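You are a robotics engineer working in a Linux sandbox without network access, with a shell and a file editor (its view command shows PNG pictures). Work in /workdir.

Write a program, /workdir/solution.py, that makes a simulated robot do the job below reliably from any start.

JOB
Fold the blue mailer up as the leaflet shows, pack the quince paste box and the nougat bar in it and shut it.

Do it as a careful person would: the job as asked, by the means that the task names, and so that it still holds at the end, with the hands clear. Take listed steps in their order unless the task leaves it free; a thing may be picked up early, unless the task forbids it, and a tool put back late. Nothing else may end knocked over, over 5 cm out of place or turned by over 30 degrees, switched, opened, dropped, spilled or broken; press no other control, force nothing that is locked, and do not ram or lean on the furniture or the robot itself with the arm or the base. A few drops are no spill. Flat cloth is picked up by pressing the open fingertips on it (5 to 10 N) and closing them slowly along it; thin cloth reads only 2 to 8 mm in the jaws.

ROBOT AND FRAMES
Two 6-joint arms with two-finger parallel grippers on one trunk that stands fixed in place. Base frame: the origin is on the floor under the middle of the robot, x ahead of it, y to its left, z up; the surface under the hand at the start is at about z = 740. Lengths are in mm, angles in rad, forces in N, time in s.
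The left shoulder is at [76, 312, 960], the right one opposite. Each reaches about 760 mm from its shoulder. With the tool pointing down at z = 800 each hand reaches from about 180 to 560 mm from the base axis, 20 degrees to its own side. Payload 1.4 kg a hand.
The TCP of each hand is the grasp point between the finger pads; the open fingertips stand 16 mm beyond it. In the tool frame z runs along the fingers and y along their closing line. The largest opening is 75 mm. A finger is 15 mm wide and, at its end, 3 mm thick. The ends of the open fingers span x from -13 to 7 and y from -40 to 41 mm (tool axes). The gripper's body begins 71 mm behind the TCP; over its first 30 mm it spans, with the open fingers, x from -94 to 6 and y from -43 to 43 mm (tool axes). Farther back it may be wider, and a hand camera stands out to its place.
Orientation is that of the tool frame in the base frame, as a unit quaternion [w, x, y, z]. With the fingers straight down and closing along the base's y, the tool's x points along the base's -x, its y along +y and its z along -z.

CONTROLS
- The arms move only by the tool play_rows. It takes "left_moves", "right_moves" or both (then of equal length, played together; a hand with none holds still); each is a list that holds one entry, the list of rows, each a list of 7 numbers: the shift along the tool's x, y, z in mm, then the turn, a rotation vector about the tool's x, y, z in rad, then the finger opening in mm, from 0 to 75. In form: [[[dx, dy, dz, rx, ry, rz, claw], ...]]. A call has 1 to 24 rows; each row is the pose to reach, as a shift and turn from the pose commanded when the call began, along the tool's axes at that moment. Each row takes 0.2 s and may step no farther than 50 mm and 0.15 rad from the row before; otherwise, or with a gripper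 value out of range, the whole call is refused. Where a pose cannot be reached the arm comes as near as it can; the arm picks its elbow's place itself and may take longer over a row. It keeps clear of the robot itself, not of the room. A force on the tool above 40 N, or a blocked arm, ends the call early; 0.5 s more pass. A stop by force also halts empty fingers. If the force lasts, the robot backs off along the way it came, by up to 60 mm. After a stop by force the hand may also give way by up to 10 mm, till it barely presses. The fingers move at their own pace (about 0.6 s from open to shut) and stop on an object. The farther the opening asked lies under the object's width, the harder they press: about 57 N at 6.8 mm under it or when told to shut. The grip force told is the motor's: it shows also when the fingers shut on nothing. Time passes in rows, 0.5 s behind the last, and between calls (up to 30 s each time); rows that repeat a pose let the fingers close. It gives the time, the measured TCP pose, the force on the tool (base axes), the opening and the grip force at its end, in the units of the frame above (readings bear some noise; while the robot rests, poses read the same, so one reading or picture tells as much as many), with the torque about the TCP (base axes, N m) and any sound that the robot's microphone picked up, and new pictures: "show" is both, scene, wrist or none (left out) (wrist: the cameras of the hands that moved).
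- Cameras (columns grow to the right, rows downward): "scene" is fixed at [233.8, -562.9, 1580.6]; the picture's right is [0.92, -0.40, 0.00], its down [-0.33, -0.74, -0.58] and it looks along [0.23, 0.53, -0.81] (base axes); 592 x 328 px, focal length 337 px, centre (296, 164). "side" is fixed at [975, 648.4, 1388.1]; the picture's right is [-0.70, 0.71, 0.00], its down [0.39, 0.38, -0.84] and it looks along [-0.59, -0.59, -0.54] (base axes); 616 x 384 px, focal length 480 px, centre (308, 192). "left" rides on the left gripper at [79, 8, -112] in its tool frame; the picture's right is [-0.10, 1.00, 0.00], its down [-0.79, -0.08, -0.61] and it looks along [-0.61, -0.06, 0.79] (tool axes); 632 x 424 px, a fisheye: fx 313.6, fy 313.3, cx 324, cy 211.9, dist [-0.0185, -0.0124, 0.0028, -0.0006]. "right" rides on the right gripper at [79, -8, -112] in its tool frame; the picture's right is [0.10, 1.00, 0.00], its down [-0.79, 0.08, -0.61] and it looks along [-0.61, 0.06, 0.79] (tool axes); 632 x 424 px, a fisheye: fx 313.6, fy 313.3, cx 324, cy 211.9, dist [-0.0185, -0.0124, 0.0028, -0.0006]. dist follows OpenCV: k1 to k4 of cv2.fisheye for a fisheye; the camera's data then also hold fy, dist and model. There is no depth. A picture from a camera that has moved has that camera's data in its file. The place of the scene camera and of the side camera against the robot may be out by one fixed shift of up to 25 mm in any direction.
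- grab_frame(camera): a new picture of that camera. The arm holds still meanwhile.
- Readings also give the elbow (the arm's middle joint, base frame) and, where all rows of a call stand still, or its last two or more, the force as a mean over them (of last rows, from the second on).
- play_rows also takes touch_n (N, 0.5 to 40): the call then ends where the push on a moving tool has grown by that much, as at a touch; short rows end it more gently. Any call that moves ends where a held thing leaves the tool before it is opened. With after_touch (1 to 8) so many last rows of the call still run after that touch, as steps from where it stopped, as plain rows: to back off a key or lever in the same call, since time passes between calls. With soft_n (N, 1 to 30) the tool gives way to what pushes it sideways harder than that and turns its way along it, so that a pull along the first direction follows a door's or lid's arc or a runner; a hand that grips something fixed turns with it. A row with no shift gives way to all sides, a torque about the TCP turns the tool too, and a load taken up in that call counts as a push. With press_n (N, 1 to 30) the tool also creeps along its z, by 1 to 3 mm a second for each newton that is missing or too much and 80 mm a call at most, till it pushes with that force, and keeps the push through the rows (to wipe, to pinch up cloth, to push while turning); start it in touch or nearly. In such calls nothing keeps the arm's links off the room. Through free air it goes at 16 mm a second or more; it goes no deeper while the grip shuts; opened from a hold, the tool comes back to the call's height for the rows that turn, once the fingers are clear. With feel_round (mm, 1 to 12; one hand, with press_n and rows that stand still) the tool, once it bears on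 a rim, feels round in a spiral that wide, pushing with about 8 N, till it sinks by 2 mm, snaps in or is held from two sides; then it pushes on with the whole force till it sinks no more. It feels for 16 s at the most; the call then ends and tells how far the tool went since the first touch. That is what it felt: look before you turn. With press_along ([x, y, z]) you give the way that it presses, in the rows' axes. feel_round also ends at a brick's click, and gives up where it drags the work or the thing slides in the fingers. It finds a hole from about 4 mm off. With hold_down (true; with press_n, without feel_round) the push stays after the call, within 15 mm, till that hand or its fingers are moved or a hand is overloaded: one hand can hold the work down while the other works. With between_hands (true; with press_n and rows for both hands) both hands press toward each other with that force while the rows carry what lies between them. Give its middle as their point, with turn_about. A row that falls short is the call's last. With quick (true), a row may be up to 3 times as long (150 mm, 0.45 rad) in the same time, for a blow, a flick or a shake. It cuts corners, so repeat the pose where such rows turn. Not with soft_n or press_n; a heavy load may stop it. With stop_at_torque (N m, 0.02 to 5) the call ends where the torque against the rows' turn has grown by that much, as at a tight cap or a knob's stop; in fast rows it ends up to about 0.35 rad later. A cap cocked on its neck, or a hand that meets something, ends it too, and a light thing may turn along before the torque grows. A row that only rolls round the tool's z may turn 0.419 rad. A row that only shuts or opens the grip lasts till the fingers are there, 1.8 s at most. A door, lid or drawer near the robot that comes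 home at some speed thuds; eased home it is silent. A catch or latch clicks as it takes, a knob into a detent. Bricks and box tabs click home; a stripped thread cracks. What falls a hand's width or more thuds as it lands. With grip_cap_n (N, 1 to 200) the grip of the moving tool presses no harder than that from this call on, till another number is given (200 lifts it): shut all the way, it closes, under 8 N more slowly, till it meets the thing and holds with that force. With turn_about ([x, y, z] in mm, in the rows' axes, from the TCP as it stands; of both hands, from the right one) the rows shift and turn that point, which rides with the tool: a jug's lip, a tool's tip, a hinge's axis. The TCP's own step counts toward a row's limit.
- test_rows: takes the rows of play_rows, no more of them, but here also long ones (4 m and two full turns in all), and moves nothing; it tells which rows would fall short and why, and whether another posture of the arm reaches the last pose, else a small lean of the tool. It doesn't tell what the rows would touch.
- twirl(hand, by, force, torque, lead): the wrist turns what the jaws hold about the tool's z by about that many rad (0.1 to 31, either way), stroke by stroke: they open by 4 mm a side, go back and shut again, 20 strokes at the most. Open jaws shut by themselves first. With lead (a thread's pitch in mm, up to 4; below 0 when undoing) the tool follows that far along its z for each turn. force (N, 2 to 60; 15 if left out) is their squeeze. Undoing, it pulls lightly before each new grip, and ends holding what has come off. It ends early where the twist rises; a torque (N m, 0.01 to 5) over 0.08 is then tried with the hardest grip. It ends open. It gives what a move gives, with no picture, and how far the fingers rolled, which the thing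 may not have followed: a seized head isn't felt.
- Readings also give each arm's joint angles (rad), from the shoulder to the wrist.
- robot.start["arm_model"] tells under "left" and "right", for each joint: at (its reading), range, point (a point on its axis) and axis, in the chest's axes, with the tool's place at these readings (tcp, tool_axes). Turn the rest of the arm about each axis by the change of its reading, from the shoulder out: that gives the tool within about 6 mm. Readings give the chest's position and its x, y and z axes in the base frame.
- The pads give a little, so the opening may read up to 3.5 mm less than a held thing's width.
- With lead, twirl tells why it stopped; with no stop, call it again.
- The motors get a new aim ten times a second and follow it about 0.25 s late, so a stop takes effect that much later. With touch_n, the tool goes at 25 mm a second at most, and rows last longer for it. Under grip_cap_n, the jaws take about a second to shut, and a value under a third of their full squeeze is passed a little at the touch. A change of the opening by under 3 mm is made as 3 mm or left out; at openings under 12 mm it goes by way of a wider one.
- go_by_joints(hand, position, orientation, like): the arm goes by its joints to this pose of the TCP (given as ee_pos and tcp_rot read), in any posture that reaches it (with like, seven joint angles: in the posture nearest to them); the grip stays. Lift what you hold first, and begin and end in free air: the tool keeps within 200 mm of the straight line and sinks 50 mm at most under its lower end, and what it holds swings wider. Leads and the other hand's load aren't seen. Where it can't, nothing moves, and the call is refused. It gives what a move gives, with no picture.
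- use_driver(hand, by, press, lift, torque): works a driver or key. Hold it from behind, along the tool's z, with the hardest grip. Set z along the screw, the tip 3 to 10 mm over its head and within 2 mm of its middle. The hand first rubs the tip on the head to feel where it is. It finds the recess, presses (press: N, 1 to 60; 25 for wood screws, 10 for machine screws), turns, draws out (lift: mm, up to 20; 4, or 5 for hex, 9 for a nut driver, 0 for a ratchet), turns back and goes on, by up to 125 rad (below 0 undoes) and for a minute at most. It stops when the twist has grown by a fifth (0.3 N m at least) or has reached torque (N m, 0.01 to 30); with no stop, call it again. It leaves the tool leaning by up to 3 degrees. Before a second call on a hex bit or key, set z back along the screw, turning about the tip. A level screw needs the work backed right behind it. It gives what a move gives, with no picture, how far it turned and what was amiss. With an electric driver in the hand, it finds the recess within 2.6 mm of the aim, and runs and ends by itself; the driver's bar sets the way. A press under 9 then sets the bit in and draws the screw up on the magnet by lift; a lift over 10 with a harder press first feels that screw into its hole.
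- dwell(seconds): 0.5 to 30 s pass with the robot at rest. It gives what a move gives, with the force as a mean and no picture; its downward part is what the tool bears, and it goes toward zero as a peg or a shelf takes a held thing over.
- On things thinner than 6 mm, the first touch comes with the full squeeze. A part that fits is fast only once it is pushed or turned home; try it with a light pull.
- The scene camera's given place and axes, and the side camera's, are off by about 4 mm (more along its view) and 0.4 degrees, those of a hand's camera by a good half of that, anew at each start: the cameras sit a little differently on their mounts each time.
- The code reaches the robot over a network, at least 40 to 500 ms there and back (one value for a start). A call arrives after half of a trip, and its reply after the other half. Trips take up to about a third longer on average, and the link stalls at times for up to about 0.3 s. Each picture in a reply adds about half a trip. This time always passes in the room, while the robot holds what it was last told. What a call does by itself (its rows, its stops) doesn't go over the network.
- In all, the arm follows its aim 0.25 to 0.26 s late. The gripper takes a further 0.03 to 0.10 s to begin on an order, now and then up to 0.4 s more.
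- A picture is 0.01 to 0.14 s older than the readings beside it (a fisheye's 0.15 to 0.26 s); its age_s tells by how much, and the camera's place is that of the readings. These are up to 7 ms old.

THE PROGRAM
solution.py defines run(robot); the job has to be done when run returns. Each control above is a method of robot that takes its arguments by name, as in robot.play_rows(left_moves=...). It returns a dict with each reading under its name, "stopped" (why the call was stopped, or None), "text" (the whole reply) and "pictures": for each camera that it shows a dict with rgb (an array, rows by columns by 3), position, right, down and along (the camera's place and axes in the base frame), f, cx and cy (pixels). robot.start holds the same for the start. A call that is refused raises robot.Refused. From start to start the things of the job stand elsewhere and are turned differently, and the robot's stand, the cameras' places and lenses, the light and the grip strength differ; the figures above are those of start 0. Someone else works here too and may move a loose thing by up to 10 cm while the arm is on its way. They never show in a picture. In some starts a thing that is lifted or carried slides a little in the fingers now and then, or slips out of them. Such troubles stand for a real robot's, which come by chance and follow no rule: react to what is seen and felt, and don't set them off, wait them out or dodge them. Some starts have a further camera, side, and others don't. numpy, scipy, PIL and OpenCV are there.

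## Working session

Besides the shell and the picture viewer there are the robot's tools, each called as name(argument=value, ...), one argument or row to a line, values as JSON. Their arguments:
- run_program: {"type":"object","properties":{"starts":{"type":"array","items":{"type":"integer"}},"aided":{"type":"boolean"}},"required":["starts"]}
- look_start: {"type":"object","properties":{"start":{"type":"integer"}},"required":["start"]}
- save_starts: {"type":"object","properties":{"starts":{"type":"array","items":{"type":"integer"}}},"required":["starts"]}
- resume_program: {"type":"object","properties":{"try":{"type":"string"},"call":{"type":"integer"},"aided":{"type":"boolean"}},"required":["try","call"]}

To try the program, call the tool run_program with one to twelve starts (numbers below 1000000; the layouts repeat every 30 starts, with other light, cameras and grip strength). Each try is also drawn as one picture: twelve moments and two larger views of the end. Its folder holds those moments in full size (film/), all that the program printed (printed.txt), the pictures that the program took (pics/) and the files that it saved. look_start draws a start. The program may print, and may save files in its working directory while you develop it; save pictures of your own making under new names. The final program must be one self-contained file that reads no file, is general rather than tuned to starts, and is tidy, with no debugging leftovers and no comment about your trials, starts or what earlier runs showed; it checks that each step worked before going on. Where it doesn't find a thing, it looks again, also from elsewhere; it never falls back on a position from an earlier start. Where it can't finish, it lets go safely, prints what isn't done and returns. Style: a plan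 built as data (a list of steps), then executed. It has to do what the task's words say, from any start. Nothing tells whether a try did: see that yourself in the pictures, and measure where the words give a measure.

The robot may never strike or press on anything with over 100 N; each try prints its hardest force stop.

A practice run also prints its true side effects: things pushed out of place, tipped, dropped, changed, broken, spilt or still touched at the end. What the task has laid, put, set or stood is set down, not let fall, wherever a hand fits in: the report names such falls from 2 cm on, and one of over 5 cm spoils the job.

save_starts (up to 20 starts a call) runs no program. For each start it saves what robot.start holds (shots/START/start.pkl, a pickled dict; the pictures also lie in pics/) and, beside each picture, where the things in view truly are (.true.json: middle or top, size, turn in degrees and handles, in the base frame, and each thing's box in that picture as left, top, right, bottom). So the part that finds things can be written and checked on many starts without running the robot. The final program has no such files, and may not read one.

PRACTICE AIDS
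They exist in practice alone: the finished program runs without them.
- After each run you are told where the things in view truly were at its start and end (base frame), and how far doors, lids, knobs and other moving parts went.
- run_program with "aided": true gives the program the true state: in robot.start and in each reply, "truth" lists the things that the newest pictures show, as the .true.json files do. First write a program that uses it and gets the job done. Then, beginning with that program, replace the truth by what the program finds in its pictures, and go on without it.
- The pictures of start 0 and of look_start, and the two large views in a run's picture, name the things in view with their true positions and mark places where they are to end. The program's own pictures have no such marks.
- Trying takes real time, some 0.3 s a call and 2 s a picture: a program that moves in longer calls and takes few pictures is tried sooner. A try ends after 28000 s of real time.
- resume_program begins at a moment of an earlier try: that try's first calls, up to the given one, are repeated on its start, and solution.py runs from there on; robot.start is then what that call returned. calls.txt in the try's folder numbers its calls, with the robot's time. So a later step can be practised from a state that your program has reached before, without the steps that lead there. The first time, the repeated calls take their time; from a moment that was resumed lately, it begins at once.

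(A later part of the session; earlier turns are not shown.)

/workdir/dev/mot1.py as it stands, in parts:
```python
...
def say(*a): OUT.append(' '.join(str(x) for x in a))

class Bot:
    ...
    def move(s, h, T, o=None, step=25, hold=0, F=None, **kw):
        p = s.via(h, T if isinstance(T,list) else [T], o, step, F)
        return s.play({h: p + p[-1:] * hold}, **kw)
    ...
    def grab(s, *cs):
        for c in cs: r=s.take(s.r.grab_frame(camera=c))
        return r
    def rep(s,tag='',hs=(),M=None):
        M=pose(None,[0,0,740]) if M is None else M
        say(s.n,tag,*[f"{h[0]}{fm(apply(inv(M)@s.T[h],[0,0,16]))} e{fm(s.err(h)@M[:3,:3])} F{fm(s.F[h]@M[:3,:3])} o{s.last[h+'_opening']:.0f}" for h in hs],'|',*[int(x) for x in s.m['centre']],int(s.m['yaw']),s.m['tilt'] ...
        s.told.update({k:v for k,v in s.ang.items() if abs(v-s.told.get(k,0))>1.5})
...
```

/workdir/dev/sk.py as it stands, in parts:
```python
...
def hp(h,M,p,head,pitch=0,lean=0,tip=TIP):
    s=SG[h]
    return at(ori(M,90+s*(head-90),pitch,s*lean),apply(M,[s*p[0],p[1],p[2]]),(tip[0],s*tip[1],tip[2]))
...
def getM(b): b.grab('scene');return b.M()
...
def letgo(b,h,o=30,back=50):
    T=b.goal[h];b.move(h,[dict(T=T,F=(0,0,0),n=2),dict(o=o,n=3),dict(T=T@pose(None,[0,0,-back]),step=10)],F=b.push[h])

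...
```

```bash
cd /workdir/dev; cat mot1.py; cat sk.py; cat e14.py; cat mk.py
```

```text
import pickle, time, base64
np.set_printoptions(precision=1, suppress=True, linewidth=170)
DOWN = np.diag([-1.0, 1, -1])
rad = np.radians
KP=np.array([80,80,80,10,10,10.])

def aim(yaw=0, pitch=0, roll=0):
    """fingers lean by pitch so that they point toward heading yaw; roll about the fingers"""
    return rz(rad(yaw)) @ ry(-rad(pitch)) @ DOWN @ rz(rad(roll))

def ori(M, head, pitch=0, lean=0):
    '''head: body side in M; pitch: hand leans back toward its camera; lean>0: hand leans to the right of head'''
    return M[:3,:3] @ rz(rad(head)) @ rx(rad(lean)) @ ry(-rad(pitch)) @ DOWN

def at(R, p, tip=(0, 0, 16)):
    return pose(R, np.asarray(p, float) - R @ np.asarray(tip, float))

def between(A, B, s):
    return pose(A[:3, :3] @ turn(s * rotvec(A[:3, :3].T @ B[:3, :3])), A[:3, 3] + s * (B[:3, 3] - A[:3, 3]))

SHORT={'front wall':'F','back wall':'B','lid':'L','tuck flap':'T'}
for _s in('left','right'):
    SHORT.update({_s+' front ear':_s[0]+'fe',_s+' back ear':_s[0]+'be',_s+' outer wall':_s[0]+'O',_s+' wall top':_s[0]+'T',_s+' inner wall':_s[0]+'I',_s+' lid wing':_s[0]+'W'})
OUT=[]
def fm(v): return '('+','.join(str(int(round(x))) for x in v)+')'
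def say(*a): OUT.append(' '.join(str(x) for x in a))

class Bot:
    def __init__(s, robot, state):
        s.r = robot; s.told={}; s.log = []; s.cmd = {}; s.open = {}; s.T = {}; s.q = {}; s.lead={}; s.goal={}; s.Tr={}; s.F={}; s.ang={}; s.bias={}; s.push={h:np.zeros(3) for h in SIDE}
        s.n=state['n']-1; s.cal=state['cal']; s.mem=state.get('mem',{})
        if 'cmd' in state:
            for k in('cmd','open','lead','goal','bias','push','ang'): setattr(s,k,dict(state[k]))
        s.take(robot.start)
    def take(s, r):
        if 'left_ee_pos' in r:
            s.last = r
            for h in SIDE:
                s.Tr[h] = pose(Rot.from_quat(r[h + '_tcp_rot'], scalar_first=True).as_matrix(), r[h + '_ee_pos'])
                s.q[h] = (ik(h,s.Tr[h])[0]+joints_of(h, r[h + '_joint angles']))/2
                new=h not in s.cmd
                if new: s.cmd[h] = s.Tr[h].copy(); s.open[h] = r[h + '_opening']; s.lead[h]=np.zeros(6); s.bias[h]=np.zeros(6)
                dr=np.clip((ik(h,s.cmd[h])[0]-s.q[h])/FRICTION*2,-1,1)
                s.T[h]=true_pose(h,s.q[h]+sag(h,s.q[h],dr),s.cal[h][0])
                if new: s.goal[h]=s.T[h]
                s.F[h]=np.array(r.get(h+'_mean force',r[h+'_contact_force']))
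        for t in r.get('truth',[]):
            if t['name']=='blue mailer': s.m=t
            if 'now' in t: s.ang[SHORT[t['name'][12:]]]=t['now']
        ax={SHORT[t['name'][12:]]:np.array(t['axis']) for t in r.get('truth',[]) if 'now' in t}
        for k,kids,sg in(('B',('rbe','lbe'),1),('F',('rfe','lfe'),-1),('L',('rW','lW'),1)):
            for c in kids:
                if k not in ax and c in ax:
                    a=rz(-rad(s.m['yaw']))@ax[c]*(-1 if c[0]=='r' else 1)*sg
                    s.ang[k]=(np.degrees(np.arctan2(a[2],a[1]*sg))+90)%360-90-(s.ang.get('B',0) if k=='L' else 0)
        e = {k: v for k, v in r.items() if k != 'pictures'}
        e['pictures'] = {c: {k: v for k, v in p.items() if k != 'rgb'} for c, p in r.get('pictures', {}).items()}
        for k in('cmd','open','lead','goal','T','q','cal','bias','push','ang','mem'): e[k]=dict(getattr(s,k))
        s.n+=1; e['n']=s.n; s.log.append(e)
        if r.get('stopped'): say('STOP', s.n, r['stopped'][:90])
        for k in r:
            if 'out of reach' in k: raise RuntimeError(f'{s.n} {k[:5]} {r[k]}')
            if 'sound' in k or 'heard' in k: say('SOUND',s.n,r[k])
        return r
    def joints(s,h,T):
        N=T
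        for i in range(3):
            q,mg=ik(h,N); N=N@inv(true_pose(h,q+sag(h,q,0),s.cal[h][0]))@T
        return ik(h,N)
    def jump(s, h, T):
        C=fk(h,s.joints(h,T)[0])
        r = s.r.go_by_joints(hand=h, position=C[:3, 3].tolist(), orientation=Rot.from_matrix(C[:3, :3]).as_quat(scalar_first=True).tolist())
        s.cmd[h] = C; s.goal[h]=T; s.lead[h]=np.zeros(6); s.bias[h]=np.zeros(6); return s.take(r)
    def play(s, paths, **kw):
        n = max(len(p) for p in paths.values())
        show = kw.pop('show', None); seq={h:[] for h in paths}; prev={h:s.cmd[h] for h in paths}; q0={h:s.joints(h,s.goal[h])[0] for h in paths}; worst=9
        for j in range(n):
            C={};m=1
            for h,p in paths.items():
                T, o, F = p[min(j, len(p) - 1)]
                q,mg=s.joints(h,T)
                if mg<worst: worst,wq=mg,q
                s.lead[h]=np.clip(s.lead[h]+(q-q0[h])/rad(.15),-1,1); q0[h]=q
                P,A,N=chain(h,q); dq=np.cross(A,apply(N,[0,0,16])-P)@F/1000/KP; s.push[h]=F
                C[h]=fk(h,q+dq+s.lead[h]*(FRICTION+BACKLASH)+s.bias[h]); s.goal[h]=T; s.open[h]=o
                D=inv(prev[h])@C[h]; m=max(m,int(np.linalg.norm(D[:3,3])/48)+1,int(np.linalg.norm(rotvec(D[:3,:3]))/.14)+1)
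            for h in paths:
                seq[h]+=[(between(prev[h],C[h],(i+1)/m),s.open[h]) for i in range(m)]; prev[h]=C[h]
        if worst<0: say('LIMIT',np.degrees(wq))
        n=len(seq[h])
        for i in range(0, n, 24):
            args = dict(kw)
            for h in paths:
                rows=[]
                for C,o in seq[h][i:i+24]:
                    D = inv(s.cmd[h]) @ C
                    rows.append([*map(float, D[:3, 3]), *map(float, rotvec(D[:3, :3])), float(o)])
                args[h + '_moves'] = [rows]; s.cmd[h] = C
            if show and i + 24 >= n: args['show'] = show
            r = s.take(s.r.play_rows(**args))
            if r['stopped'] and 'held thing' in r['stopped']:

                for h in SIDE: s.cmd[h]=s.Tr[h] if h in paths else s.cmd[h]
                return s.play({h:p[-1:]*2 for h,p in paths.items()},show=show,**kw)
            if r['stopped']: raise RuntimeError(r['text'][:600])
        return r
    def press(s,h,F,n=2,**kw):
        s.goal[h]=s.T[h];s.lead[h]=np.zeros(6);s.bias[h]=s.q[h]-s.joints(h,s.T[h])[0]
        r=s.move(h,dict(F=F,n=n),hold=1,**kw);s.bias[h]=np.zeros(6);return r
    def via(s,h,Ts,o=None,step=25,F=None):
        A=s.goal[h];p=[];F0=s.push[h];o = s.open[h] if o is None else o;F=np.zeros(3) if F is None else np.array(F,float)
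        for T in Ts:
            m=1
            if isinstance(T,dict): o=T.get('o',o);F=np.array(T.get('F',F),float);m=T.get('n',1);step=T.get('step',step);T=T.get('T',A)
            n = int(max(m, np.ceil(np.linalg.norm(T[:3, 3] - A[:3, 3]) / step), np.ceil(np.linalg.norm(rotvec(A[:3, :3].T @ T[:3, :3])) / min(.11,step/60)+np.linalg.norm(F-F0)/2.5)))
            p+=[(between(A, T, (i + 1) / n), o, F0+(F-F0)*(i+1)/n) for i in range(n)];A=T;F0=F
        return p
    def move(s, h, T, o=None, step=25, hold=0, F=None, **kw):
        p = s.via(h, T if isinstance(T,list) else [T], o, step, F)
        return s.play({h: p + p[-1:] * hold}, **kw)
    def M(s):
        a=rad(s.m['yaw']);c=np.array(s.m['centre']);num=a*60**2;den=60**2
        for t in s.log[-1]['truth']:
            k={'front wall':-90,'back wall':90,'lid':90,'tuck flap':90,'right outer wall':0,'right wall top':0,'right inner wall':0,'left outer wall':180,'left wall top':180,'left inner wall':180}.get(t['name'][12:])
            if k is not None:
                for p in(t['pivot'],t['centre']):
                    d=np.array(p)-c;w=d[0]**2+d[1]**2;e=(np.arctan2(d[1],d[0])-rad(k)-a+np.pi)%(2*np.pi)-np.pi
                    if abs(e)<.1: num+=w*(a+e);den+=w
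        return pose(rz(num/den),[c[0],c[1],740])
    def settle(s,h,n=2,tol=.7):
        for i in range(n):
            if np.linalg.norm(s.err(h))<tol: break
            dq=s.joints(h,s.goal[h])[0]-s.joints(h,s.T[h])[0]
            flip=(dq*s.lead[h]<0)&(abs(dq)>rad(.1))
            s.lead[h]=np.where(flip,np.sign(dq),s.lead[h]); s.bias[h]=np.where(flip,-s.bias[h]-dq,s.bias[h]+dq)
            s.move(h,s.goal[h])
    def err(s,h): return apply(s.T[h],[0,0,16])-apply(s.goal[h],[0,0,16])
    def grab(s, *cs):
        for c in cs: r=s.take(s.r.grab_frame(camera=c))
        return r
    def rep(s,tag='',hs=(),M=None):
        M=pose(None,[0,0,740]) if M is None else M
        say(s.n,tag,*[f"{h[0]}{fm(apply(inv(M)@s.T[h],[0,0,16]))} e{fm(s.err(h)@M[:3,:3])} F{fm(s.F[h]@M[:3,:3])} o{s.last[h+'_opening']:.0f}" for h in hs],'|',*[int(x) for x in s.m['centre']],int(s.m['yaw']),s.m['tilt'],*[f'{k}{v:.0f}' for k,v in s.ang.items() if abs(v-s.told.get(k,0))>1.5])
        s.told.update({k:v for k,v in s.ang.items() if abs(v-s.told.get(k,0))>1.5})
    def save(s):
        pickle.dump(s.log, open('log.pkl', 'wb')); open('out.txt','w').write('\n'.join(OUT)+'\n')

M13=pose(rz(-1.6262750868870595),[439.68651407472174,-36.9537060887365,740.])
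def run(robot):
    b=Bot(robot,pickle.loads(base64.b64decode(STATE)))
    try: exp(b)
    except Exception:
        import traceback; say(traceback.format_exc().strip().split(chr(10))[-1],[f.lineno for f in traceback.extract_tb(__import__("sys").exc_info()[2])])
    finally: b.save()
SG={'right':1,'left':-1};TIP=(7,0,15.5)
def hp(h,M,p,head,pitch=0,lean=0,tip=TIP):
    s=SG[h]
    return at(ori(M,90+s*(head-90),pitch,s*lean),apply(M,[s*p[0],p[1],p[2]]),(tip[0],s*tip[1],tip[2]))
def hv(h,M,*v): return M[:3,:3]@[SG[h]*v[0],v[1],v[2]]
def up(T,z): return pose(None,[0,0,z])@T
def getM(b): b.grab('scene');return b.M()
def tipM(b,h,M,C=TIP): return apply(inv(M)@b.T[h],(C[0],SG[h]*C[1],C[2]))
def pry(b,h,name,head,p,out,width,pitch=30,cap=14,N=20,top=36):
    M=getM(b)
    s=-np.sign(np.cross([np.cos(rad(head)),np.sin(rad(head)),0],out)[2])
    o=min(75,width+15);mid=np.array(p,float)+np.array(out)*(width/2-2)
    A=lambda z:hp(h,M,mid+[0,0,z],head,pitch,s*np.degrees(2.4/o))
    b.move(h,[dict(T=A(60),o=o),A(20),dict(T=A(7),step=3)],hold=2,grip_cap_n=200);b.settle(h)
    b.move(h,[dict(T=A(1.5),step=2),dict(F=(0,0,-N),n=4)],hold=1)
    b.move(h,dict(F=(0,0,-N),o=0),F=(0,0,-N),hold=6,grip_cap_n=cap)
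    w=b.last[h+'_opening'];C=(7,s*w/2,15.5);c=tipM(b,h,M,C)*[SG[h],1,1]
    b.move(h,[hp(h,M,c,head,pitch,-s*a,C) for a in np.linspace(0,top,int(top/3))],F=(0,0,-N),show='wrist');b.rep(f'pry {name} w{w} {c} {b.last[h+"_finger_force"]}',[h],M)
    b.move(h,[dict(T=b.goal[h],F=(0,0,0),o=75,n=4),up(b.goal[h],30),A(90)],grip_cap_n=200,show='both');b.rep('done')
    return b.ang[name]>5
def hold(b,h,M,p,head=180,pitch=38,lean=0,N=18,z=60):
    A=lambda z:hp(h,M,(p[0],p[1],z),head,pitch,lean)
    b.move(h,[dict(T=A(z),o=0),A(18),dict(T=A(3),step=3),dict(F=(0,0,-5),n=2)],hold=1)
    b.press(h,(0,0,-N*.7));b.rep('hold',[h],M);b.press(h,(0,0,-N));b.rep('hold',[h],M)
def release(b,h,z=40):
    b.press(h,(0,0,-3));T=b.goal[h]=b.T[h]
    b.move(h,[dict(T=T,F=(0,0,0)),dict(T=up(T,10),step=4),dict(T=up(T,z),step=25)])
def park(b,h,M,z=150): b.move(h,hp(h,M,(230,-60,z),130,30))
def lowest(T,o): return apply(T,[[x,s*(o/2+t),15.5] for x in(-4,7) for s in(1,-1) for t in(0,3)])[:,2].min()-740
def rest(T,o,z): return up(T,z-lowest(T,o))
def foldF(b,M,dwell=10):
    h='right';o=26;C=(1,o/2,15.5);x=65
    def W(a,lean,o,back=0,pitch=25,r=40): return hp(h,M,(x,-59-r*np.cos(rad(a))-back*np.sin(rad(a)),1.5+r*np.sin(rad(a))-back*np.cos(rad(a))),180,pitch,-lean,(1,o/2,15.5))
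    def FF(a,ft,fr=0): c,s=np.cos(rad(a)),np.sin(rad(a));return hv(h,M,0,fr*c+ft*s,-fr*s+ft*c)
    A=lambda y,z:rest(hp(h,M,(x,y,0),180,10,-38,C),o,z)
    b.move(h,[dict(T=A(-140,50),o=o),A(-135,20),dict(T=A(-128,8),step=3)],hold=2,grip_cap_n=200);say(tipM(b,h,M,C),lowest(b.T[h],o))
    b.move(h,dict(T=A(-114,3.5),step=3),hold=1,show='wrist');b.rep(f'in {tipM(b,h,M,C)}',[h],M)
    for a,lean,r,back,fr in[(20,38,53,9,1),(35,38,50,6,1),(55,36,42,2,0)]:
        b.move(h,W(a,lean,o,back,a/2.2,r),step=4,F=FF(a,3.5,fr));b.rep(f'a{a} {tipM(b,h,M,C)}',[h],M)
    b.move(h,[dict(T=W(55,35,3,1.5),o=3,n=3),dict(o=0,F=(0,0,0),n=4)],F=FF(55,3),grip_cap_n=30,show='wrist');b.rep('pinch',[h],M)
    last=55
    for a in(75,100,126):
        b.move(h,[W(u,90-u,3,1.5,min(38,u/2.2)) for u in np.linspace(last,a,6)[1:]],show='wrist');last=a;b.rep(f'a{a}',[h],M)
    b.move(h,dict(T=W(130,-30,20,1.5,38,46),o=20,n=4),F=FF(130,4),grip_cap_n=200);b.rep('open',[h],M)
    b.move(h,W(143,-30,20,1.5,38,50),step=3,F=FF(140,5),show='both');b.rep('end',[h],M)
    b.take(b.r.dwell(seconds=dwell))
    b.move(h,[W(a,l,20,1.5,30,50) for a,l in[(125,-20),(110,-10),(90,5),(70,15)]],step=8,show='wrist');b.rep('back')
    b.move(h,up(b.goal[h],50),show='both');b.rep('off')
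def foldB(b,M,dwell=10,top=142):
    h='right';o=30;C=(1,-o/2,15.5);Y=192
    A=lambda x,z:rest(hp(h,M,(x,Y,0),90,5,54,C),o,z)
    b.move(h,[dict(T=hp(h,M,(220,0,130),110,30,20),o=o),A(190,70),A(160,20),dict(T=A(147,8),step=3)],hold=2,grip_cap_n=200)
    b.move(h,dict(T=A(130,2.5),step=3),hold=1,show='wrist');b.rep(f'in {tipM(b,h,M,C)}',[h],M)
    def W(a,x=100,o=3,d=None):
        phi=np.interp(a,[0,10,30,70],[-5,0,8,20]);w=np.interp(a,[4,12,25,45,70,100,125,148],[35,28,20,15,8,-3,-18,-35])
        W=M@pose(None,[0,-(np.interp(a,[87,112],[0,20]) if d is None else d),0])@panel_poses({'B':a,'L':np.interp(a,[0,12,100,135],[0,6,6,-1]) if d is None else -1,'rW':w})['rW']
        return at(ori(W,90,-phi,90),apply(W,[x,Y,0]),(1,-o/2,15.5))
    def FF(a,ft,fr=0): c,s=np.cos(rad(a)),np.sin(rad(a));return hv(h,M,0,-fr*c-ft*s,-fr*s+ft*c)
    b.move(h,[W(0,122,o),W(2,108,o),dict(T=W(4,97,14),o=14,n=3),dict(T=W(4),o=0,n=6)],step=3,hold=1,show='wrist',F=hv(h,M,-1,0,1),grip_cap_n=14);b.rep('slot',[h],M);last=4
    for a in(30,65,87):
        b.move(h,[dict(T=W(u),F=FF(u,2)) for u in np.linspace(last,a,8)[1:]],show='wrist');b.rep('up',[h],M);last=a
    assert b.ang['B']>70
    b.move(h,[dict(F=FF(87,2)+(0,0,-7),n=3)],F=FF(87,2),grip_cap_n=25,show='both');b.rep('pinch',[h],M)
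    release(b,'left',15);b.move('left',[pose(None,hv('left',M,*v))@b.goal['left'] for v in((40,12,25),(160,12,70))],show='scene');b.rep('left out',[h],M);last=87
    for a in(100,115,130,top):
        b.move(h,[dict(T=W(u),F=hv(h,M,0,-np.interp(u,[100,120],[2,0]),-np.interp(u,[100,125],[7,3]))) for u in np.linspace(last,a,5)[1:]],show='both');last=a;b.rep(f'a{a}',[h],M)
    b.take(b.r.dwell(seconds=dwell))
    b.move(h,[dict(T=W(u,d=20),F=(0,0,-3)) for u in np.linspace(last,94,12)[1:]],show='both');b.rep('back',[h],M)
    b.move(h,[dict(o=40,n=3),W(88,d=20),W(88,d=20)@pose(None,[0,0,-100])],show='both');b.rep('off')

def onF(h,M,a,pitch=15,r=35,x=40): return hp(h,M,(x,-59-r*np.cos(rad(a)),1.5+r*np.sin(rad(a))),180,pitch,a-90,(1,0,15.5))
def gripF(b,h,M,a,pitch=15,x=40):
    b.move(h,[dict(T=up(onF(h,M,a,pitch,90,x),30),o=30),onF(h,M,a,pitch,80,x),dict(T=onF(h,M,a,pitch,35,x),step=8)],hold=1,grip_cap_n=200)
    b.move(h,dict(o=0,n=4),show='wrist');b.rep('gripF',[h],M)
def swingF(b,h,M,a0,a1,pitch=15,N=4,x=40):
    b.move(h,[onF(h,M,a,pitch,35,x) for a in np.linspace(a0,a1,int(abs(a1-a0)/5)+2)],F=(0,0,-N),hold=1,show='both');b.rep(f'swing {a1}',[h],M)
def carry(b,h,M,x,y,yaw):
    N=pose(rz(rad(yaw)),[x,y,740]);G=inv(M)@b.goal[h]
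    b.move(h,[between(M,N,u)@G for u in np.linspace(0,1,12)],step=10,hold=1,show='scene');b.rep('carry',[h],N);return N
def letgo(b,h,o=30,back=50):
    T=b.goal[h];b.move(h,[dict(T=T,F=(0,0,0),n=2),dict(o=o,n=3),dict(T=T@pose(None,[0,0,-back]),step=10)],F=b.push[h])

def hq(h,M,p,az,tilt,roll,tip=(1,0,15.5)):
    s=SG[h];R=M[:3,:3]@rz(rad(90+s*(az+180-90)))@ry(-rad(tilt))@DOWN@rz(rad(s*roll))
    return at(R,apply(M,[s*p[0],p[1],p[2]]),(tip[0],s*tip[1],tip[2]))
def ears(b,h,M,dwell=5):
    o0=(-25,54,-58);o1=(-32,44,-20)
    b.move(h,[dict(T=hq(h,M,(200,100,70),*o0),o=0),hq(h,M,(175,108,32),*o0),dict(T=hq(h,M,(137,104,32),*o0),step=10)],show='wrist');b.rep('behind',[h],M)
    P=[(135,74,32,30,o0),(132,46,32,45,(-38,48,-58)),(118,28,30,65,(-40,45,-50)),(95,24,28,100,(-36,44,-35)),(75,30,27,125,o1),(62,38,27,150,o1)]
    for x,y,z,a,o in P:
        b.move(h,hq(h,M,(x,y,z),*o),F=hv(h,M,-np.sin(rad(a)),-np.cos(rad(a)),0),step=8,hold=1,show='wrist');b.rep('be',[h],M)
    b.take(b.r.dwell(seconds=dwell))
    b.move(h,[hq(h,M,p[:3],*p[4]) for p in P[4:1:-1]]+[hq(h,M,(150,0,85),-20,40,-20)],step=12,show='both');b.rep('off')
def earF(b,h,M,dwell=5):
    o=(-30,45,0)
    b.move(h,[dict(T=hq(h,M,(165,-40,90),*o),o=0),hq(h,M,(140,-95,80),*o),dict(T=hq(h,M,(140,-95,27),*o),step=12)],show='wrist');b.rep('behind',[h],M)
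    for x,y,a,az in[(139,-45,20,-30),(128,-28,50,-15),(100,-28,90,0),(78,-30,120,5),(64,-37,150,10)]:
        b.move(h,hq(h,M,(x,y,27),az,43,0),F=hv(h,M,-np.sin(rad(a)),np.cos(rad(a)),0),step=8,hold=1,show='wrist');b.rep('fe',[h],M)
    b.take(b.r.dwell(seconds=dwell))
    b.move(h,[hq(h,M,(80,-30,27),5,43,0),hq(h,M,(125,-30,30),5,43,0),hq(h,M,(170,-20,85),5,43,0)],step=12,show='both');b.rep('off')
def wall(b,h,M,y=-8,PI=25):
    def P(x,z,lean,o=0,pitch=PI,**k): return dict(T=hp(h,M,(x,y,z),90,pitch,lean,(4,o/2+1.5,15.5)),o=o,**k)
    def A(psi,lean,r=108): return dict(P(98.3+r*np.cos(rad(psi)),1.5+r*np.sin(rad(psi)),lean,0,np.interp(psi,[0,60],[15,PI])),F=hv(h,M,-np.sin(rad(psi)),0,np.cos(rad(psi)))*.7)
    b.move(h,[P(245,70,54,0,15),P(240,25,54,0,15),dict(P(232,10,54,0,15),step=4)],hold=1,grip_cap_n=200)
    b.move(h,P(208,6,54,0,15),step=4,hold=1,show='wrist');b.rep('under',[h],M)
    b.move(h,[A(*a) for a in((8,54,108),(20,54,104),(33,52,98),(45,50,92),(58,44,84),(70,38,79),(83,30,77),(91,25,77))],step=8,show='both');b.rep(f'up',[h],M);assert b.ang[h[0]+'O']>70
    for x,z,l,o,F in((91,79,22,15,(-1,0,-2)),(86,73,22,30,(-.5,0,-4.5)),(83,66,20,32,(-.5,0,-5.5)),(82,60,15,32,(-.5,0,-5.5)),(82,54,10,26,(0,0,-5.5)),(83,46,5,19,(0,0,-5)),(84,38,0,16,(0,0,-4)),(85,28,0,13,(0,0,-4))):
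        b.move(h,P(x,z,l,o,F=hv(h,M,*F),n=3),step=4,hold=1,show='both');b.rep('roll',[h],M)
    b.move(h,[dict(T=hp(h,M,(94.8,y,28),90,PI,0,(4,0,15.5)),o=0,n=5)],F=(0,0,-3),grip_cap_n=30,hold=3,show='both');b.rep('pinch',[h],M)

def restore(b,h,M):
    o=(-20,35,0)
    b.move(h,[dict(T=hq(h,M,(90,-95,85),*o),o=0),dict(T=hq(h,M,(85,-90,38),*o),step=12)])
    b.move(h,hq(h,M,(85,-63,38),*o),F=hv(h,M,0,2,0),step=6,hold=3,show='both');b.rep('pushF',[h],M)
    b.move(h,[hq(h,M,(85,-80,40),*o),hq(h,M,(100,-85,95),*o)],show='both');b.rep('off')
    o=(5,55,90)
    b.move(h,[hq(h,M,(190,0,100),0,50,45),hq(h,M,(190,115,60),*o),hq(h,M,(85,115,34),*o)])
    b.move(h,hq(h,M,(82,66,34),*o),F=hv(h,M,0,-2,0),step=6,hold=3,show='both');b.rep('pushB',[h],M)
    b.move(h,[dict(T=hq(h,M,(85,100,36),*o),step=6),dict(T=hq(h,M,(190,100,70),*o),step=25)],show='both');b.rep('off')

def restoreB(b,h,M):
    o=(0,50,0)
    b.move(h,[dict(T=hq(h,M,(175,30,125),*o),o=0),hq(h,M,(175,125,125),*o),hq(h,M,(122,125,125),*o)])
    b.move(h,hq(h,M,(122,45,125),*o),step=8,hold=3,show='both');b.rep('pushB',[h],M)
    b.move(h,[dict(T=hq(h,M,(122,90,125),*o),step=8),dict(T=hq(h,M,(175,90,125),*o),step=25),hq(h,M,(200,20,125),*o)],show='both');b.rep('off')

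def thing(b,name):
    b.grab('scene');t=[t for t in b.log[-1]['truth'] if t['name'].startswith(name)][0];return pose(rz(rad(t['yaw'])),[*t['centre'][:2],740])
def over(b,h,P,z,pitch=0):
    c=[at(ori(P,hd,pitch),apply(P,[0,0,z]),(1,0,15.5)) for hd in(0,180)];return max(c,key=lambda T:b.joints(h,T)[1])
def pick(b,h,P):
    b.move(h,[dict(T=over(b,h,P,120),o=75),over(b,h,P,35)],hold=1);b.move(h,[dict(T=over(b,h,P,4),step=6)],hold=1);b.move(h,dict(o=0,n=8),grip_cap_n=8);b.rep('pick',[h]);b.move(h,over(b,h,P,100))
def place(b,h,P):
    b.move(h,[over(b,h,P,100),over(b,h,P,25),dict(T=over(b,h,P,3),step=5),dict(o=75,n=5),dict(T=over(b,h,P,150),step=25)]);b.rep('placed',[h])
def exp(b):
    h='left';b.jump('right',b.goal['right']);M=getM(b)
    hold(b,h,M,(65,-15),pitch=35,lean=0,N=24,z=90);foldB(b,M,15,150)
    M=getM(b);gripF(b,h,M,b.ang['F'],33,60);swingF(b,h,M,b.ang['F'],87,33,N=2,x=60);M=carry(b,h,M,400,10,-91)
    b.press(h,(0,0,-12));b.rep('hold',[h],M)
    ears(b,'right',getM(b),12);earF(b,'right',getM(b),12);restoreB(b,'right',getM(b))
    h='right';M=getM(b);wall(b,h,M)
    letgo(b,h,40,80);b.grab('scene',h);b.rep('off')
import sys,base64
from common import *
if len(sys.argv)>2:
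    L=pickle.load(open(rundir(int(sys.argv[2]))+'/log.pkl','rb'));n=int(sys.argv[3])
    e=L[n-L[0].get('n',int(sys.argv[4]) if len(sys.argv)>4 else 0)]
    st={k:e[k] for k in('cmd','open','lead','goal','cal','bias','push','mem','ang')};st['n']=n
else: st={'cal':pickle.load(open('cal13.pkl','rb')),'n':0}
src='PIXEL_OFFSET=0.5\n'+''.join(open(f+'.py').read() for f in('kin','cam','arm','card','mot1','sk'))+f'\nSTATE={base64.b64encode(pickle.dumps(st))!r}\n'+open(sys.argv[1]).read()
open('../solution.py','w').write(src)
```

```bash
cd /workdir/dev; cat card.py; cat show.py; cat kin.py; cat arm.py; cat cam.py
```

```text
def mirrored(half):
    return half + [(-x, y) for x, y in reversed(half)]


# Each panel: its parent, a point of its crease, the way it points when flat, and its outline when flat.
PANELS = {
    'base': (None, (0, 0), (0, 1), mirrored([(98.3, -59), (98.3, 59)])),
    'F': ('base', (0, -59), (0, -1), mirrored([(0.1, -110.3), (7.9, -113.6), (11.2, -121.5), (95, -121.5), (95, -59)])),
    'B': ('base', (0, 59), (0, 1), mirrored([(95, 59), (95, 122)])),
    'L': ('B', (0, 122), (0, 1), mirrored([(87, 122), (87, 236.4)])),
    'T': ('L', (0, 236.4), (0, 1), mirrored([(81.3, 236.4), (81.3, 273), (78.6, 283), (71, 290.4), (61, 293)])),
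}
for _side, _sign in (('r', 1), ('l', -1)):
    for _name, _parent, _x, _outline in (
            ('fe', 'F', 95, [(95, -119.7), (124, -117.7), (148.2, -104), (148.2, -66), (146, -62.5), (95, -62)]),
            ('be', 'B', 95, [(95, 62), (146, 62.5), (148.2, 66), (148.2, 104), (124, 117.7), (95, 119.7)]),
            ('O', 'base', 98.3, [(98.3, -60.4), (161.3, -60.4), (161.3, 60.4), (98.3, 60.4)]),
            ('T', _side + 'O', 161.3, [(161.3, -56.1), (168.2, -55.8), (168.2, 55.8), (161.3, 56.1)]),
            ('I', _side + 'T', 168.2, [(168.2, -55.8), (228.6, -53.5), (228.6, 53.5), (168.2, 55.8)]),
            ('W', 'L', 87, [(87, 123.5), (100, 128.3), (110, 134.8), (119, 143.6), (128, 154.5), (139.8, 173.7), (139.8, 212), (87, 229)])):
        PANELS[_side + _name] = (_parent, (_sign * _x, 0), (_sign, 0), [(_sign * x, y) for x, y in _outline][::_sign])


def panel_poses(folds):
    """For each panel the motion that takes it from the flat blank to its place, for folds in degrees."""
    poses = {}
    for name, (parent, point, way, _) in PANELS.items():
        R = turn(np.array([way[1], -way[0], 0.0]) * np.radians(folds.get(name, 0.0)))
        pivot = np.array([*point, 1.5])
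        poses[name] = poses.get(parent, np.eye(4)) @ pose(R, pivot - R @ pivot)
    return poses
# show.py run cols scale [cam[:from-to]]... [crop=l,t,r,b]  -> prints out.txt with -p
from common import *
a=[x for x in sys.argv[1:] if x!='-p'];n=int(a[0])
if '-p' in sys.argv: print(open(rundir(n)+'/out.txt').read())
if len(a)>1:
    L=load(n);L=[dict(pictures={})]*L[0].get('n',0)+L;ims=[];crop=None
    for sp in a[3:]:
        if sp.startswith('crop='): crop=list(map(int,sp[5:].split(','))) if sp[5:] else None;continue
        c,_,r=sp.partition(':');idx=[]
        for part in (r or f'1-{len(L)}').split(','):
            lo,_,hi=part.partition('-');idx+=range(int(lo),min(len(L),int(hi or lo)+1))
        for i in idx:
            if c in L[i]['pictures']:
                im=L[i]['pictures'][c]['rgb']
                if c in SIDE: im=im[::-1,::-1]
                if crop: im=im[crop[1]:crop[3],crop[0]:crop[2]]
                im=cv2.resize(im,None,fx=float(a[2]),fy=float(a[2]),interpolation=cv2.INTER_CUBIC if float(a[2])>1 else cv2.INTER_AREA)
                im=((im/255.)**.7*255).astype(np.uint8)
                cv2.putText(im,f'{i}{c[:2]}',(2,14),0,.5,(255,0,0),2);ims.append(im)
    tile(ims,int(a[1]))
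import numpy as np
import cv2
from scipy.spatial.transform import Rotation as Rot
from scipy.optimize import least_squares
from scipy import ndimage

TABLE = 740.0
SIDE = {'left': 1.0, 'right': -1.0}
LIMITS = np.array([[-2.55, 2.55], [-1.535, 2.059], [0.035, 3.054], [-1.535, 1.535], [0.035, 3.106], [-2.059, 2.059]])
UPPER, FORE, FORE_BEND, WRIST = 264.0, np.hypot(245.0, 60.0), np.arctan2(60.0, 245.0), 74.0
TOOL = np.array([44.0, 0.0, 166.3])
TOOL_AXES = np.array([[0.0, 0, 1], [0, 1, 0], [-1, 0, 0]])


def rx(a):
    c, s = np.cos(a), np.sin(a)
    return np.array([[1, 0, 0], [0, c, -s], [0, s, c]])


def ry(a):
    c, s = np.cos(a), np.sin(a)
    return np.array([[c, 0, s], [0, 1, 0], [-s, 0, c]])


def rz(a):
    c, s = np.cos(a), np.sin(a)
    return np.array([[c, -s, 0], [s, c, 0], [0, 0, 1]])


def unit(v):
    v = np.asarray(v, float)
    return v / np.linalg.norm(v)


def pose(R=None, p=(0, 0, 0)):
    T = np.eye(4)
    if R is not None:
        T[:3, :3] = R
    T[:3, 3] = p
    return T


def inv(T):
    return pose(T[:3, :3].T, -T[:3, :3].T @ T[:3, 3])


def apply(T, pts):
    return np.asarray(pts, float) @ T[:3, :3].T + T[:3, 3]


def rotvec(R):
    return Rot.from_matrix(R).as_rotvec()


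def turn(v):
    return cv2.Rodrigues(np.asarray(v, float))[0]


def joints_of(hand, reading):
    """The six joint angles, in the right arm's sense for either arm."""
    q = np.array(reading, float)[[0, 1, 3, 4, 5, 6]]
    if hand == 'left':
        q[0], q[4], q[5] = -q[0], np.pi - q[4], -q[5]
    return q


def chain(hand, q):
    """Points on the six joint axes, the axes, and the pose of the tool."""
    p0 = np.array([60.0, 300.0 * SIDE[hand], 960.0])
    R0 = rz(q[0])
    p1 = p0 + R0[:, 0] * 20
    R1 = R0 @ ry(q[1])
    p2 = p1 + R1[:, 2] * UPPER
    R2 = R1 @ ry(q[2] - np.pi / 2)
    p3 = p2 + R2 @ [245.0, 0, 60.0]
    R3 = R2 @ ry(q[3])
    p4 = p3 + R3[:, 0] * WRIST
    R4 = R3 @ rz(np.pi / 2 - q[4])
    R = R4 @ rx(q[5]) @ TOOL_AXES
    axes = np.array([R0[:, 2], R0[:, 1], R0[:, 1], R0[:, 1], -R3[:, 2], R4[:, 0]])
    return np.array([p0, p1, p2, p3, p4, p4]), axes, pose(R, p4 + R @ TOOL)


def fk(hand, q):
    return chain(hand, q)[2]


def ik(hand, T):
    """Elbow-up joint angles for a tool pose, and the margin (rad) to the nearest limit."""
    R = T[:3, :3]
    w = T[:3, 3] - R @ TOOL - [60.0, 300.0 * SIDE[hand], 960.0]
    q0 = np.arctan2(w[1], w[0])
    M = rz(-q0) @ R @ TOOL_AXES.T
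    swing = np.arcsin(np.clip(M[1, 0], -1, 1))
    pitch = np.arctan2(-M[2, 0], M[0, 0])
    roll = np.arctan2(-M[1, 2], M[1, 1])
    r = np.hypot(w[0], w[1]) - 20 - WRIST * np.cos(pitch)
    z = w[2] + WRIST * np.sin(pitch)
    c = (r * r + z * z - UPPER ** 2 - FORE ** 2) / (2 * UPPER * FORE)
    bend = np.arccos(np.clip(c, -1, 1))
    q1 = np.arctan2(r, z) - np.arctan2(FORE * np.sin(bend), UPPER + FORE * np.cos(bend))
    q2 = bend + FORE_BEND
    q = np.array([q0, q1, q2, pitch - q1 - q2 + np.pi / 2, np.pi / 2 - swing, roll])
    margin = min((q - LIMITS[:, 0]).min(), (LIMITS[:, 1] - q).min(), bend - 0.1 if c < 1 else 0.9 - c)
    return q, margin


MOUNT = {'left': pose(Rot.from_matrix([[-0.0975, -0.7873, -0.6088], [0.9952, -0.0771, -0.0597], [0, -0.6117, 0.7911]]).as_matrix(), [79, 7.5, -112]),
         'right': pose(Rot.from_matrix([[0.0975, -0.7873, -0.6088], [0.9952, 0.0771, 0.0597], [0, -0.6117, 0.7911]]).as_matrix(), [79, -7.5, -112])}
FRICTION = np.radians([0.33, 1.25, 0.8, 0.72, 0.6, 0.58])
BACKLASH = np.radians([0.125, 0.04, 0.01, 0.02, 0.075, 0.045])
FLEX = np.radians([0.0, 0.075, 0.05, 0.4, 0.85, 0.4])


def gravity_torque(points, axes, T):
    centres = np.array([(points[1] + points[2]) / 2, (points[2] + points[3]) / 2, (points[3] + points[4]) / 2,
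                        *apply(T, [[-44, 0, -140], [-30, 0, -90]])])
    weights = 9.81e-3 * np.array([1.5, 1.0, 0.45, 0.4, 0.7])
    torque = np.zeros(6)
    for j in range(1, 6):
        lever = weights[j - 1:] @ (centres[j - 1:] - points[j])
        torque[j] = lever[0] * axes[j, 1] - lever[1] * axes[j, 0]
    return torque


def sag(hand, q, drive):
    """What the joints truly have beyond their readings, from weight and from play."""
    return FLEX * gravity_torque(*chain(hand, q)) - BACKLASH * drive


def true_pose(hand, q, error):
    """The tool's pose under the arm's errors: joint zeros (6), tilt (3) and shift (3) of its foot."""
    foot = np.array([60.0, 300.0 * SIDE[hand], 900.0])
    R = turn(error[6:9])
    return pose(R, foot - R @ foot + error[9:12]) @ fk(hand, q + error[:6])


class View:
    """A picture with its lens and the pose of its camera."""

    def __init__(self, pic, T=None):
        self.rgb = np.asarray(pic['rgb'], np.uint8)
        self.given = pose(Rot.from_matrix(np.array([pic['right'], pic['down'], pic['along']]).T).as_matrix(), pic['position'])
        self.T = self.given if T is None else T
        self.f = np.array([pic['f'], pic.get('fy', pic['f'])], float)
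        self.c = np.array([pic['cx'], pic['cy']], float) - PIXEL_OFFSET
        self.dist = np.array(pic['dist'], float) if pic.get('model') == 'fisheye' else None

    def bent(self, a):
        k, a2 = self.dist, a * a
        return a * (1 + a2 * (k[0] + a2 * (k[1] + a2 * (k[2] + a2 * k[3]))))

    def project(self, pts, T=None):
        p = apply(inv(self.T if T is None else T), pts)
        if self.dist is None:
            return p[..., :2] / np.maximum(p[..., 2:], 1e-3) * self.f + self.c
        r = np.maximum(np.linalg.norm(p[..., :2], axis=-1, keepdims=True), 1e-9)
        return p[..., :2] / r * self.bent(np.minimum(np.arctan2(r, p[..., 2:]), 1.6)) * self.f + self.c

    def rays(self, uv):
        d = (np.asarray(uv, float) - self.c) / self.f
        r = np.maximum(np.linalg.norm(d, axis=-1, keepdims=True), 1e-9)
        if self.dist is None:
            a = np.arctan(r)
        else:
            grid = np.linspace(0, 1.6, 400)
            a = np.interp(r, self.bent(grid), grid)
        return np.concatenate([d / r * np.sin(a), np.cos(a)], -1) @ self.T[:3, :3].T

    def on_level(self, uv, z):
        d = self.rays(uv)
        return self.T[:3, 3] + d * ((z - self.T[2, 3]) / np.minimum(d[..., 2:], -1e-6))
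```

```bash
cd /workdir/dev; tail -22 ../runs/040_start13/out.txt; python3 show.py 40 3 0.8 right:183-192
```

```text
166 behind r(143,-104,21) e(4,-9,-6) F(1,0,1) o0 | 396 14 742 -91 0
167 fe r(135,-45,27) e(-3,-1,0) F(1,-3,1) o0 | 396 14 742 -91 0 rfe28
168 fe r(126,-24,27) e(-1,4,0) F(1,-3,1) o0 | 396 14 742 -91 0 rfe57
169 fe r(100,-27,26) e(1,1,-1) F(2,-1,0) o0 | 396 14 742 -91 0 rfe92
170 fe r(77,-28,27) e(0,2,0) F(1,-1,0) o0 | 396 14 742 -91 0 rfe128
171 fe r(65,-39,26) e(2,-2,-1) F(1,0,0) o0 | 396 14 742 -91 0 rfe154
173 off | 395 14 742 -91 0 rfe92
176 pushB r(126,49,124) e(5,4,-2) F(1,3,0) o0 | 396 15 745 -91 3 F92 B92 L7 rW0
177 off | 396 15 742 -91 0 F88 B82 L1 rW-8
180 under r(212,-7,3) e(3,-3,-2) F(4,0,2) o0 | 396 15 742 -91 0
181 up r(95,1,85) e(-4,5,6) F(1,-2,2) o0 | 396 15 741 -91 0 rO90 rI25 rT4
182 roll r(100,0,79) e(0,4,2) F(3,-3,4) o15 | 396 15 741 -91 0 rI33 rT10 rbe91
183 roll r(101,1,71) e(0,5,3) F(1,-1,8) o30 | 396 15 741 -91 0 rI44 rT28
184 roll r(99,1,63) e(-1,5,2) F(2,-1,6) o33 | 396 15 741 -91 0 rT60
185 roll r(92,0,58) e(-8,4,1) F(-1,0,5) o33 | 396 15 741 -91 0 rI47 rT67
186 roll r(91,0,53) e(-5,4,0) F(-1,-1,6) o27 | 396 15 741 -91 0 rO88 rT83
STOP 187 stopped in row 3 (right hand): the held thing left the tool; the commanded pose is now the
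188 roll r(93,-1,47) e(-2,4,0) F(2,0,5) o19 | 396 14 741 -91 0 B84 rI70 rT87
189 roll r(94,-1,44) e(0,3,5) F(2,-2,8) o16 | 396 14 742 -91 0 rfe90 rI77
190 roll r(92,-1,44) e(-1,3,15) F(3,-3,17) o15 | 396 14 742 -91 0 rO90 rI81 rT84
191 pinch r(93,0,44) e(-2,4,15) F(2,-2,14) o15 | 396 15 742 -91 0
194 off | 395 14 741 -91 0 B82 rO51 rI46 rT49 rbe87
```

View /workdir/dev/m.png

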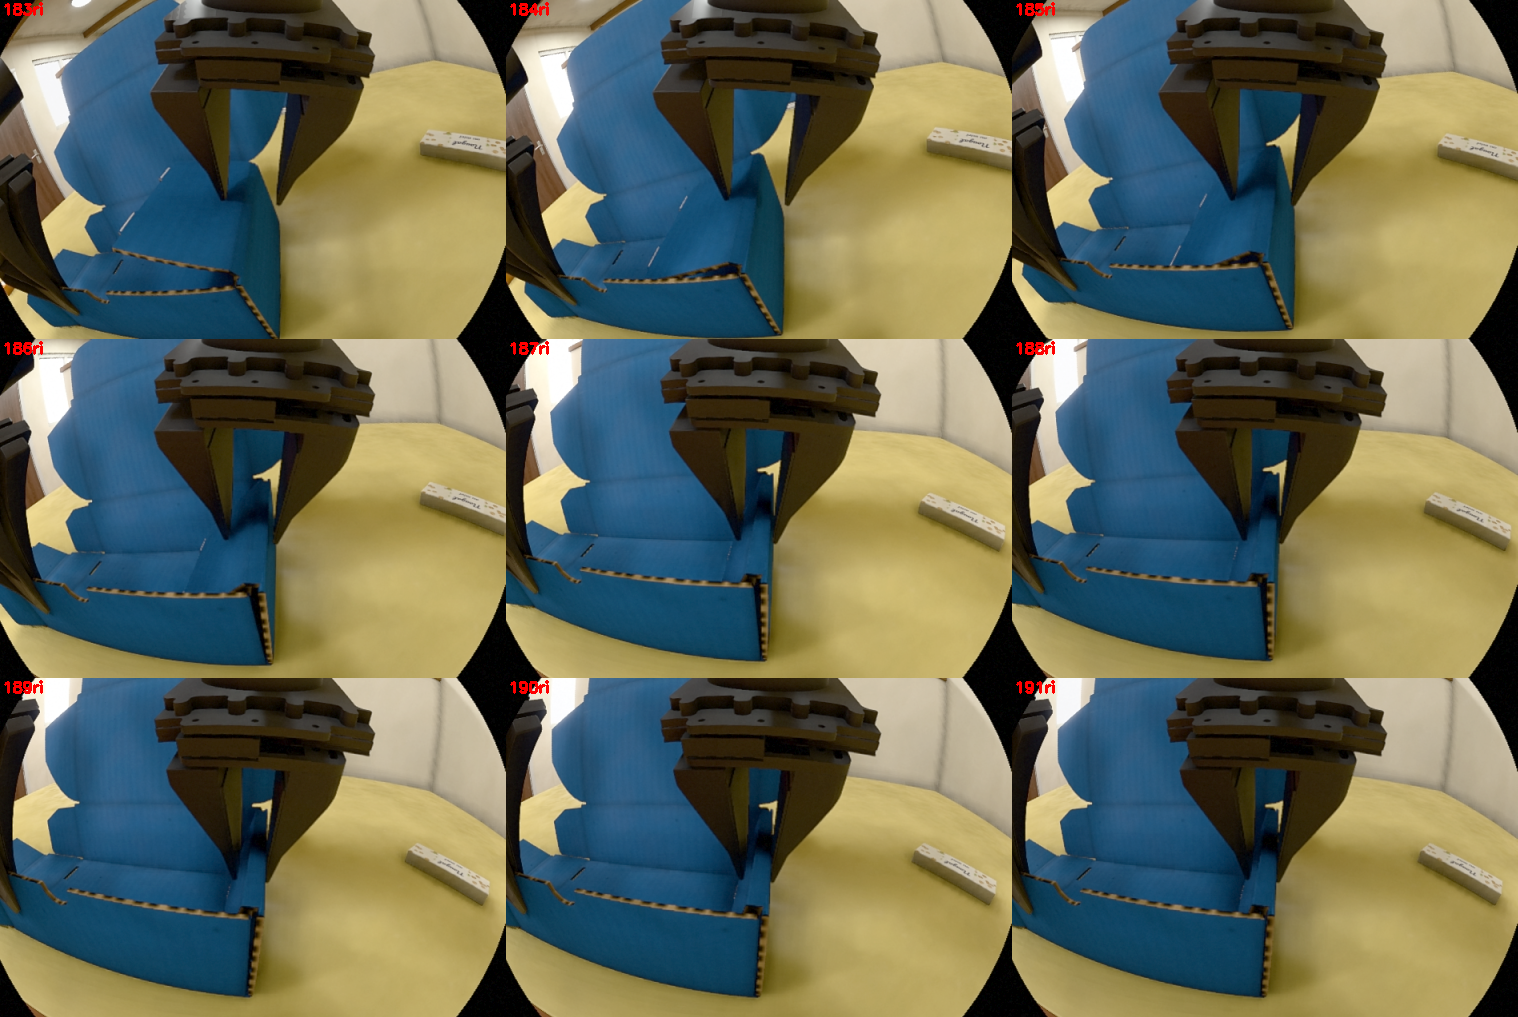

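```bash
cd /workdir/dev; cat > e15.py <<'E'
def exp(b):
    h='right';M=getM(b);y=-8;PI=25
    def P(x,z,lean,o=0,pitch=PI,**k): return dict(T=hp(h,M,(x,y,z),90,pitch,lean,(4,o/2+1.5,15.5)),o=o,**k)
    b.move(h,[P(81,44,3,22,F=(0,0,0),n=3)],F=b.push[h],hold=1,show='wrist');b.rep('ease',[h],M)
    b.move(h,[P(79,24,0,22,n=3)],step=4,hold=2,show='wrist');b.rep('deep',[h],M)
    b.move(h,[dict(T=hp(h,M,(94.8,y,26),90,PI,0,(4,0,15.5)),o=0,n=5)],grip_cap_n=200,hold=3,show='both');b.rep('pinch',[h],M);say(b.last['right_finger_force'])
    b.move(h,[dict(T=hp(h,M,(94.8,y,26),90,PI,0,(4,0,15.5)),o=30,n=5)],hold=1,show='both');b.rep('open',[h],M)
    letgo(b,h,40,80);b.grab('scene',h);b.rep('off')
E
python3 mk.py e15.py 40 188
```

```text
(no output)
```

resume_program(
  try="040_start13",
  call=188,
  aided=true,
)

```text
start 13: the program ran to its end; ended at 701 s after 8 calls; force stops 0; side effects: pk box front is still touched; picture: runs/041_start13/film.png
truly, at the start (base frame, mm): blue mailer middle [440.0, -37.0, 741.0], turned -93.0 degrees; quince paste box middle [431.0, 290.0, 749.0], turned 40.0 degrees; blue mailer inside top [444.0, -37.0, 743.0], turned -93.0 degrees; nougat bar middle [467.0, -312.0, 748.0], turned 39.0 degrees; blue mailer left front ear middle [357.0, 89.0, 741.0], turned to -0.0 degrees (shut 90.0, open 0.0); blue mailer left wall top middle [449.0, 128.0, 741.0], turned to 0.0 degrees (shut 90.0, open 0.0); blue mailer left outer wall middle [447.0, 93.0, 741.0], turned to -0.0 degrees (shut 90.0, open 0.0); blue mailer left inner wall middle [451.0, 162.0, 741.0], turned to 0.0 degrees (shut 90.0, open 0.0); blue mailer front wall middle [350.0, -32.0, 741.0], turned to 0.0 degrees (shut 90.0, open 0.0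); blue mailer left back ear middle [535.0, 79.0, 741.0], turned to 0.0 degrees (shut 90.0, open 0.0); blue mailer right front ear middle [344.0, -153.0, 741.0], turned to -0.0 degrees (shut 90.0, open 0.0); blue mailer back wall middle [530.0, -42.0, 741.0], turned to -0.0 degrees (shut 90.0, open 0.0); blue mailer right outer wall middle [433.0, -167.0, 741.0], turned to -0.0 degrees (shut 90.0, open 0.0); blue mailer left lid wing middle [626.0, 63.0, 741.0], turned to 0.0 degrees (shut 90.0, open 0.0); blue mailer right inner wall middle [429.0, -236.0, 741.0], turned to 0.0 degrees (shut 90.0, open 0.0); blue mailer right wall top middle [431.0, -201.0, 741.0], turned to 0.0 degrees (shut 90.0, open 0.0)
truly, at the end (base frame, mm): blue mailer middle [395.0, 15.0, 742.0], turned -91.0 degrees; quince paste box middle [396.0, 433.0, 749.0], turned 0.0 degrees; blue mailer inside top [399.0, 15.0, 743.0], turned -91.0 degrees; nougat bar middle [467.0, -312.0, 748.0], turned 39.0 degrees; blue mailer left front ear middle [331.0, 136.0, 771.0], turned to -15.2 degrees (shut 90.0, open 0.0); blue mailer right inner wall middle [394.0, -92.0, 807.0], turned to 59.4 degrees (shut 90.0, open 0.0); blue mailer front wall middle [336.0, 16.0, 773.0], turned to 88.5 degrees (shut 90.0, open 0.0); blue mailer right front ear middle [360.0, -80.0, 772.0], turned to 89.5 degrees (shut 90.0, open 0.0); blue mailer right wall top middle [393.0, -122.0, 794.0], turned to 50.8 degrees (shut 90.0, open 0.0); blue mailer left outer wall middle [397.0, 145.0, 742.0], turned to 0.7 degrees (shut 90.0, open 0.0); blue mailer right outer wall middle [393.0, -104.0, 766.0], turned to 51.1 degrees (shut 90.0, open 0.0); blue mailer right back ear middle [431.0, -82.0, 775.0], turned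 to 86.7 degrees (shut 90.0, open 0.0); blue mailer left wall top middle [398.0, 179.0, 742.0], turned to 0.5 degrees (shut 90.0, open 0.0); blue mailer right lid wing middle [472.0, -97.0, 861.0], turned to -7.5 degrees (shut 90.0, open 0.0); blue mailer left back ear middle [461.0, 135.0, 771.0], turned to -1.2 degrees (shut 90.0, open 0.0); blue mailer back wall middle [459.0, 14.0, 773.0], turned to 81.6 degrees (shut 90.0, open 0.0)
truly, parts that move: blue mailer left front ear turns from 90 (shut) to 0 (open) degrees: -0 at the start, -15.2 to -0 on the way, -15.2 at the end; blue mailer left wall top turns from 90 (shut) to 0 (open) degrees: 0 at the start, 0 to 0.7 on the way, 0.5 at the end; blue mailer left outer wall turns from 90 (shut) to 0 (open) degrees: -0 at the start, -0 to 1 on the way, 0.7 at the end; blue mailer left inner wall turns from 90 (shut) to 0 (open) degrees: 0 at the start, 0 to 19.5 on the way, 19.4 at the end; blue mailer front wall turns from 90 (shut) to 0 (open) degrees: 0 at the start, 0 to 92.2 on the way, 88.5 at the end; blue mailer left back ear turns from 90 (shut) to 0 (open) degrees: 0 at the start, -8.1 to 0.6 on the way, -1.2 at the end; blue mailer right front ear turns from 90 (shut) to 0 (open) degrees: -0 at the start, -15.2 to 154.2 on the way, 89.5 at the end; blue mailer back wall turns from 90 (shut) to 0 (open) degrees: -0 at the start, -0 to 95.9 on the way, 81.6 at the end
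```

```bash
cd /workdir/dev; python3 show.py -1 3 0.8 right -p
```

```text
190 ease r(90,-2,45) e(-4,2,1) F(1,-1,1) o22 | 395 14 742 -91 0 lfe-15 lI19 F88 rfe91 B84 rO88 rI65 rT86 rbe89 rW-8
191 deep r(89,1,30) e(-3,5,5) F(1,-1,4) o22 | 396 14 741 -91 0 rI73 rT90
192 pinch r(95,3,31) e(0,7,4) F(-2,2,1) o9 | 396 15 742 -91 0 rI111 rT69
51.9
193 open r(93,2,30) e(-2,7,3) F(-2,2,0) o31 | 396 15 741 -91 0 rI93
196 off | 395 15 742 -91 0 B82 rO51 rI59 rT51 rbe87
```

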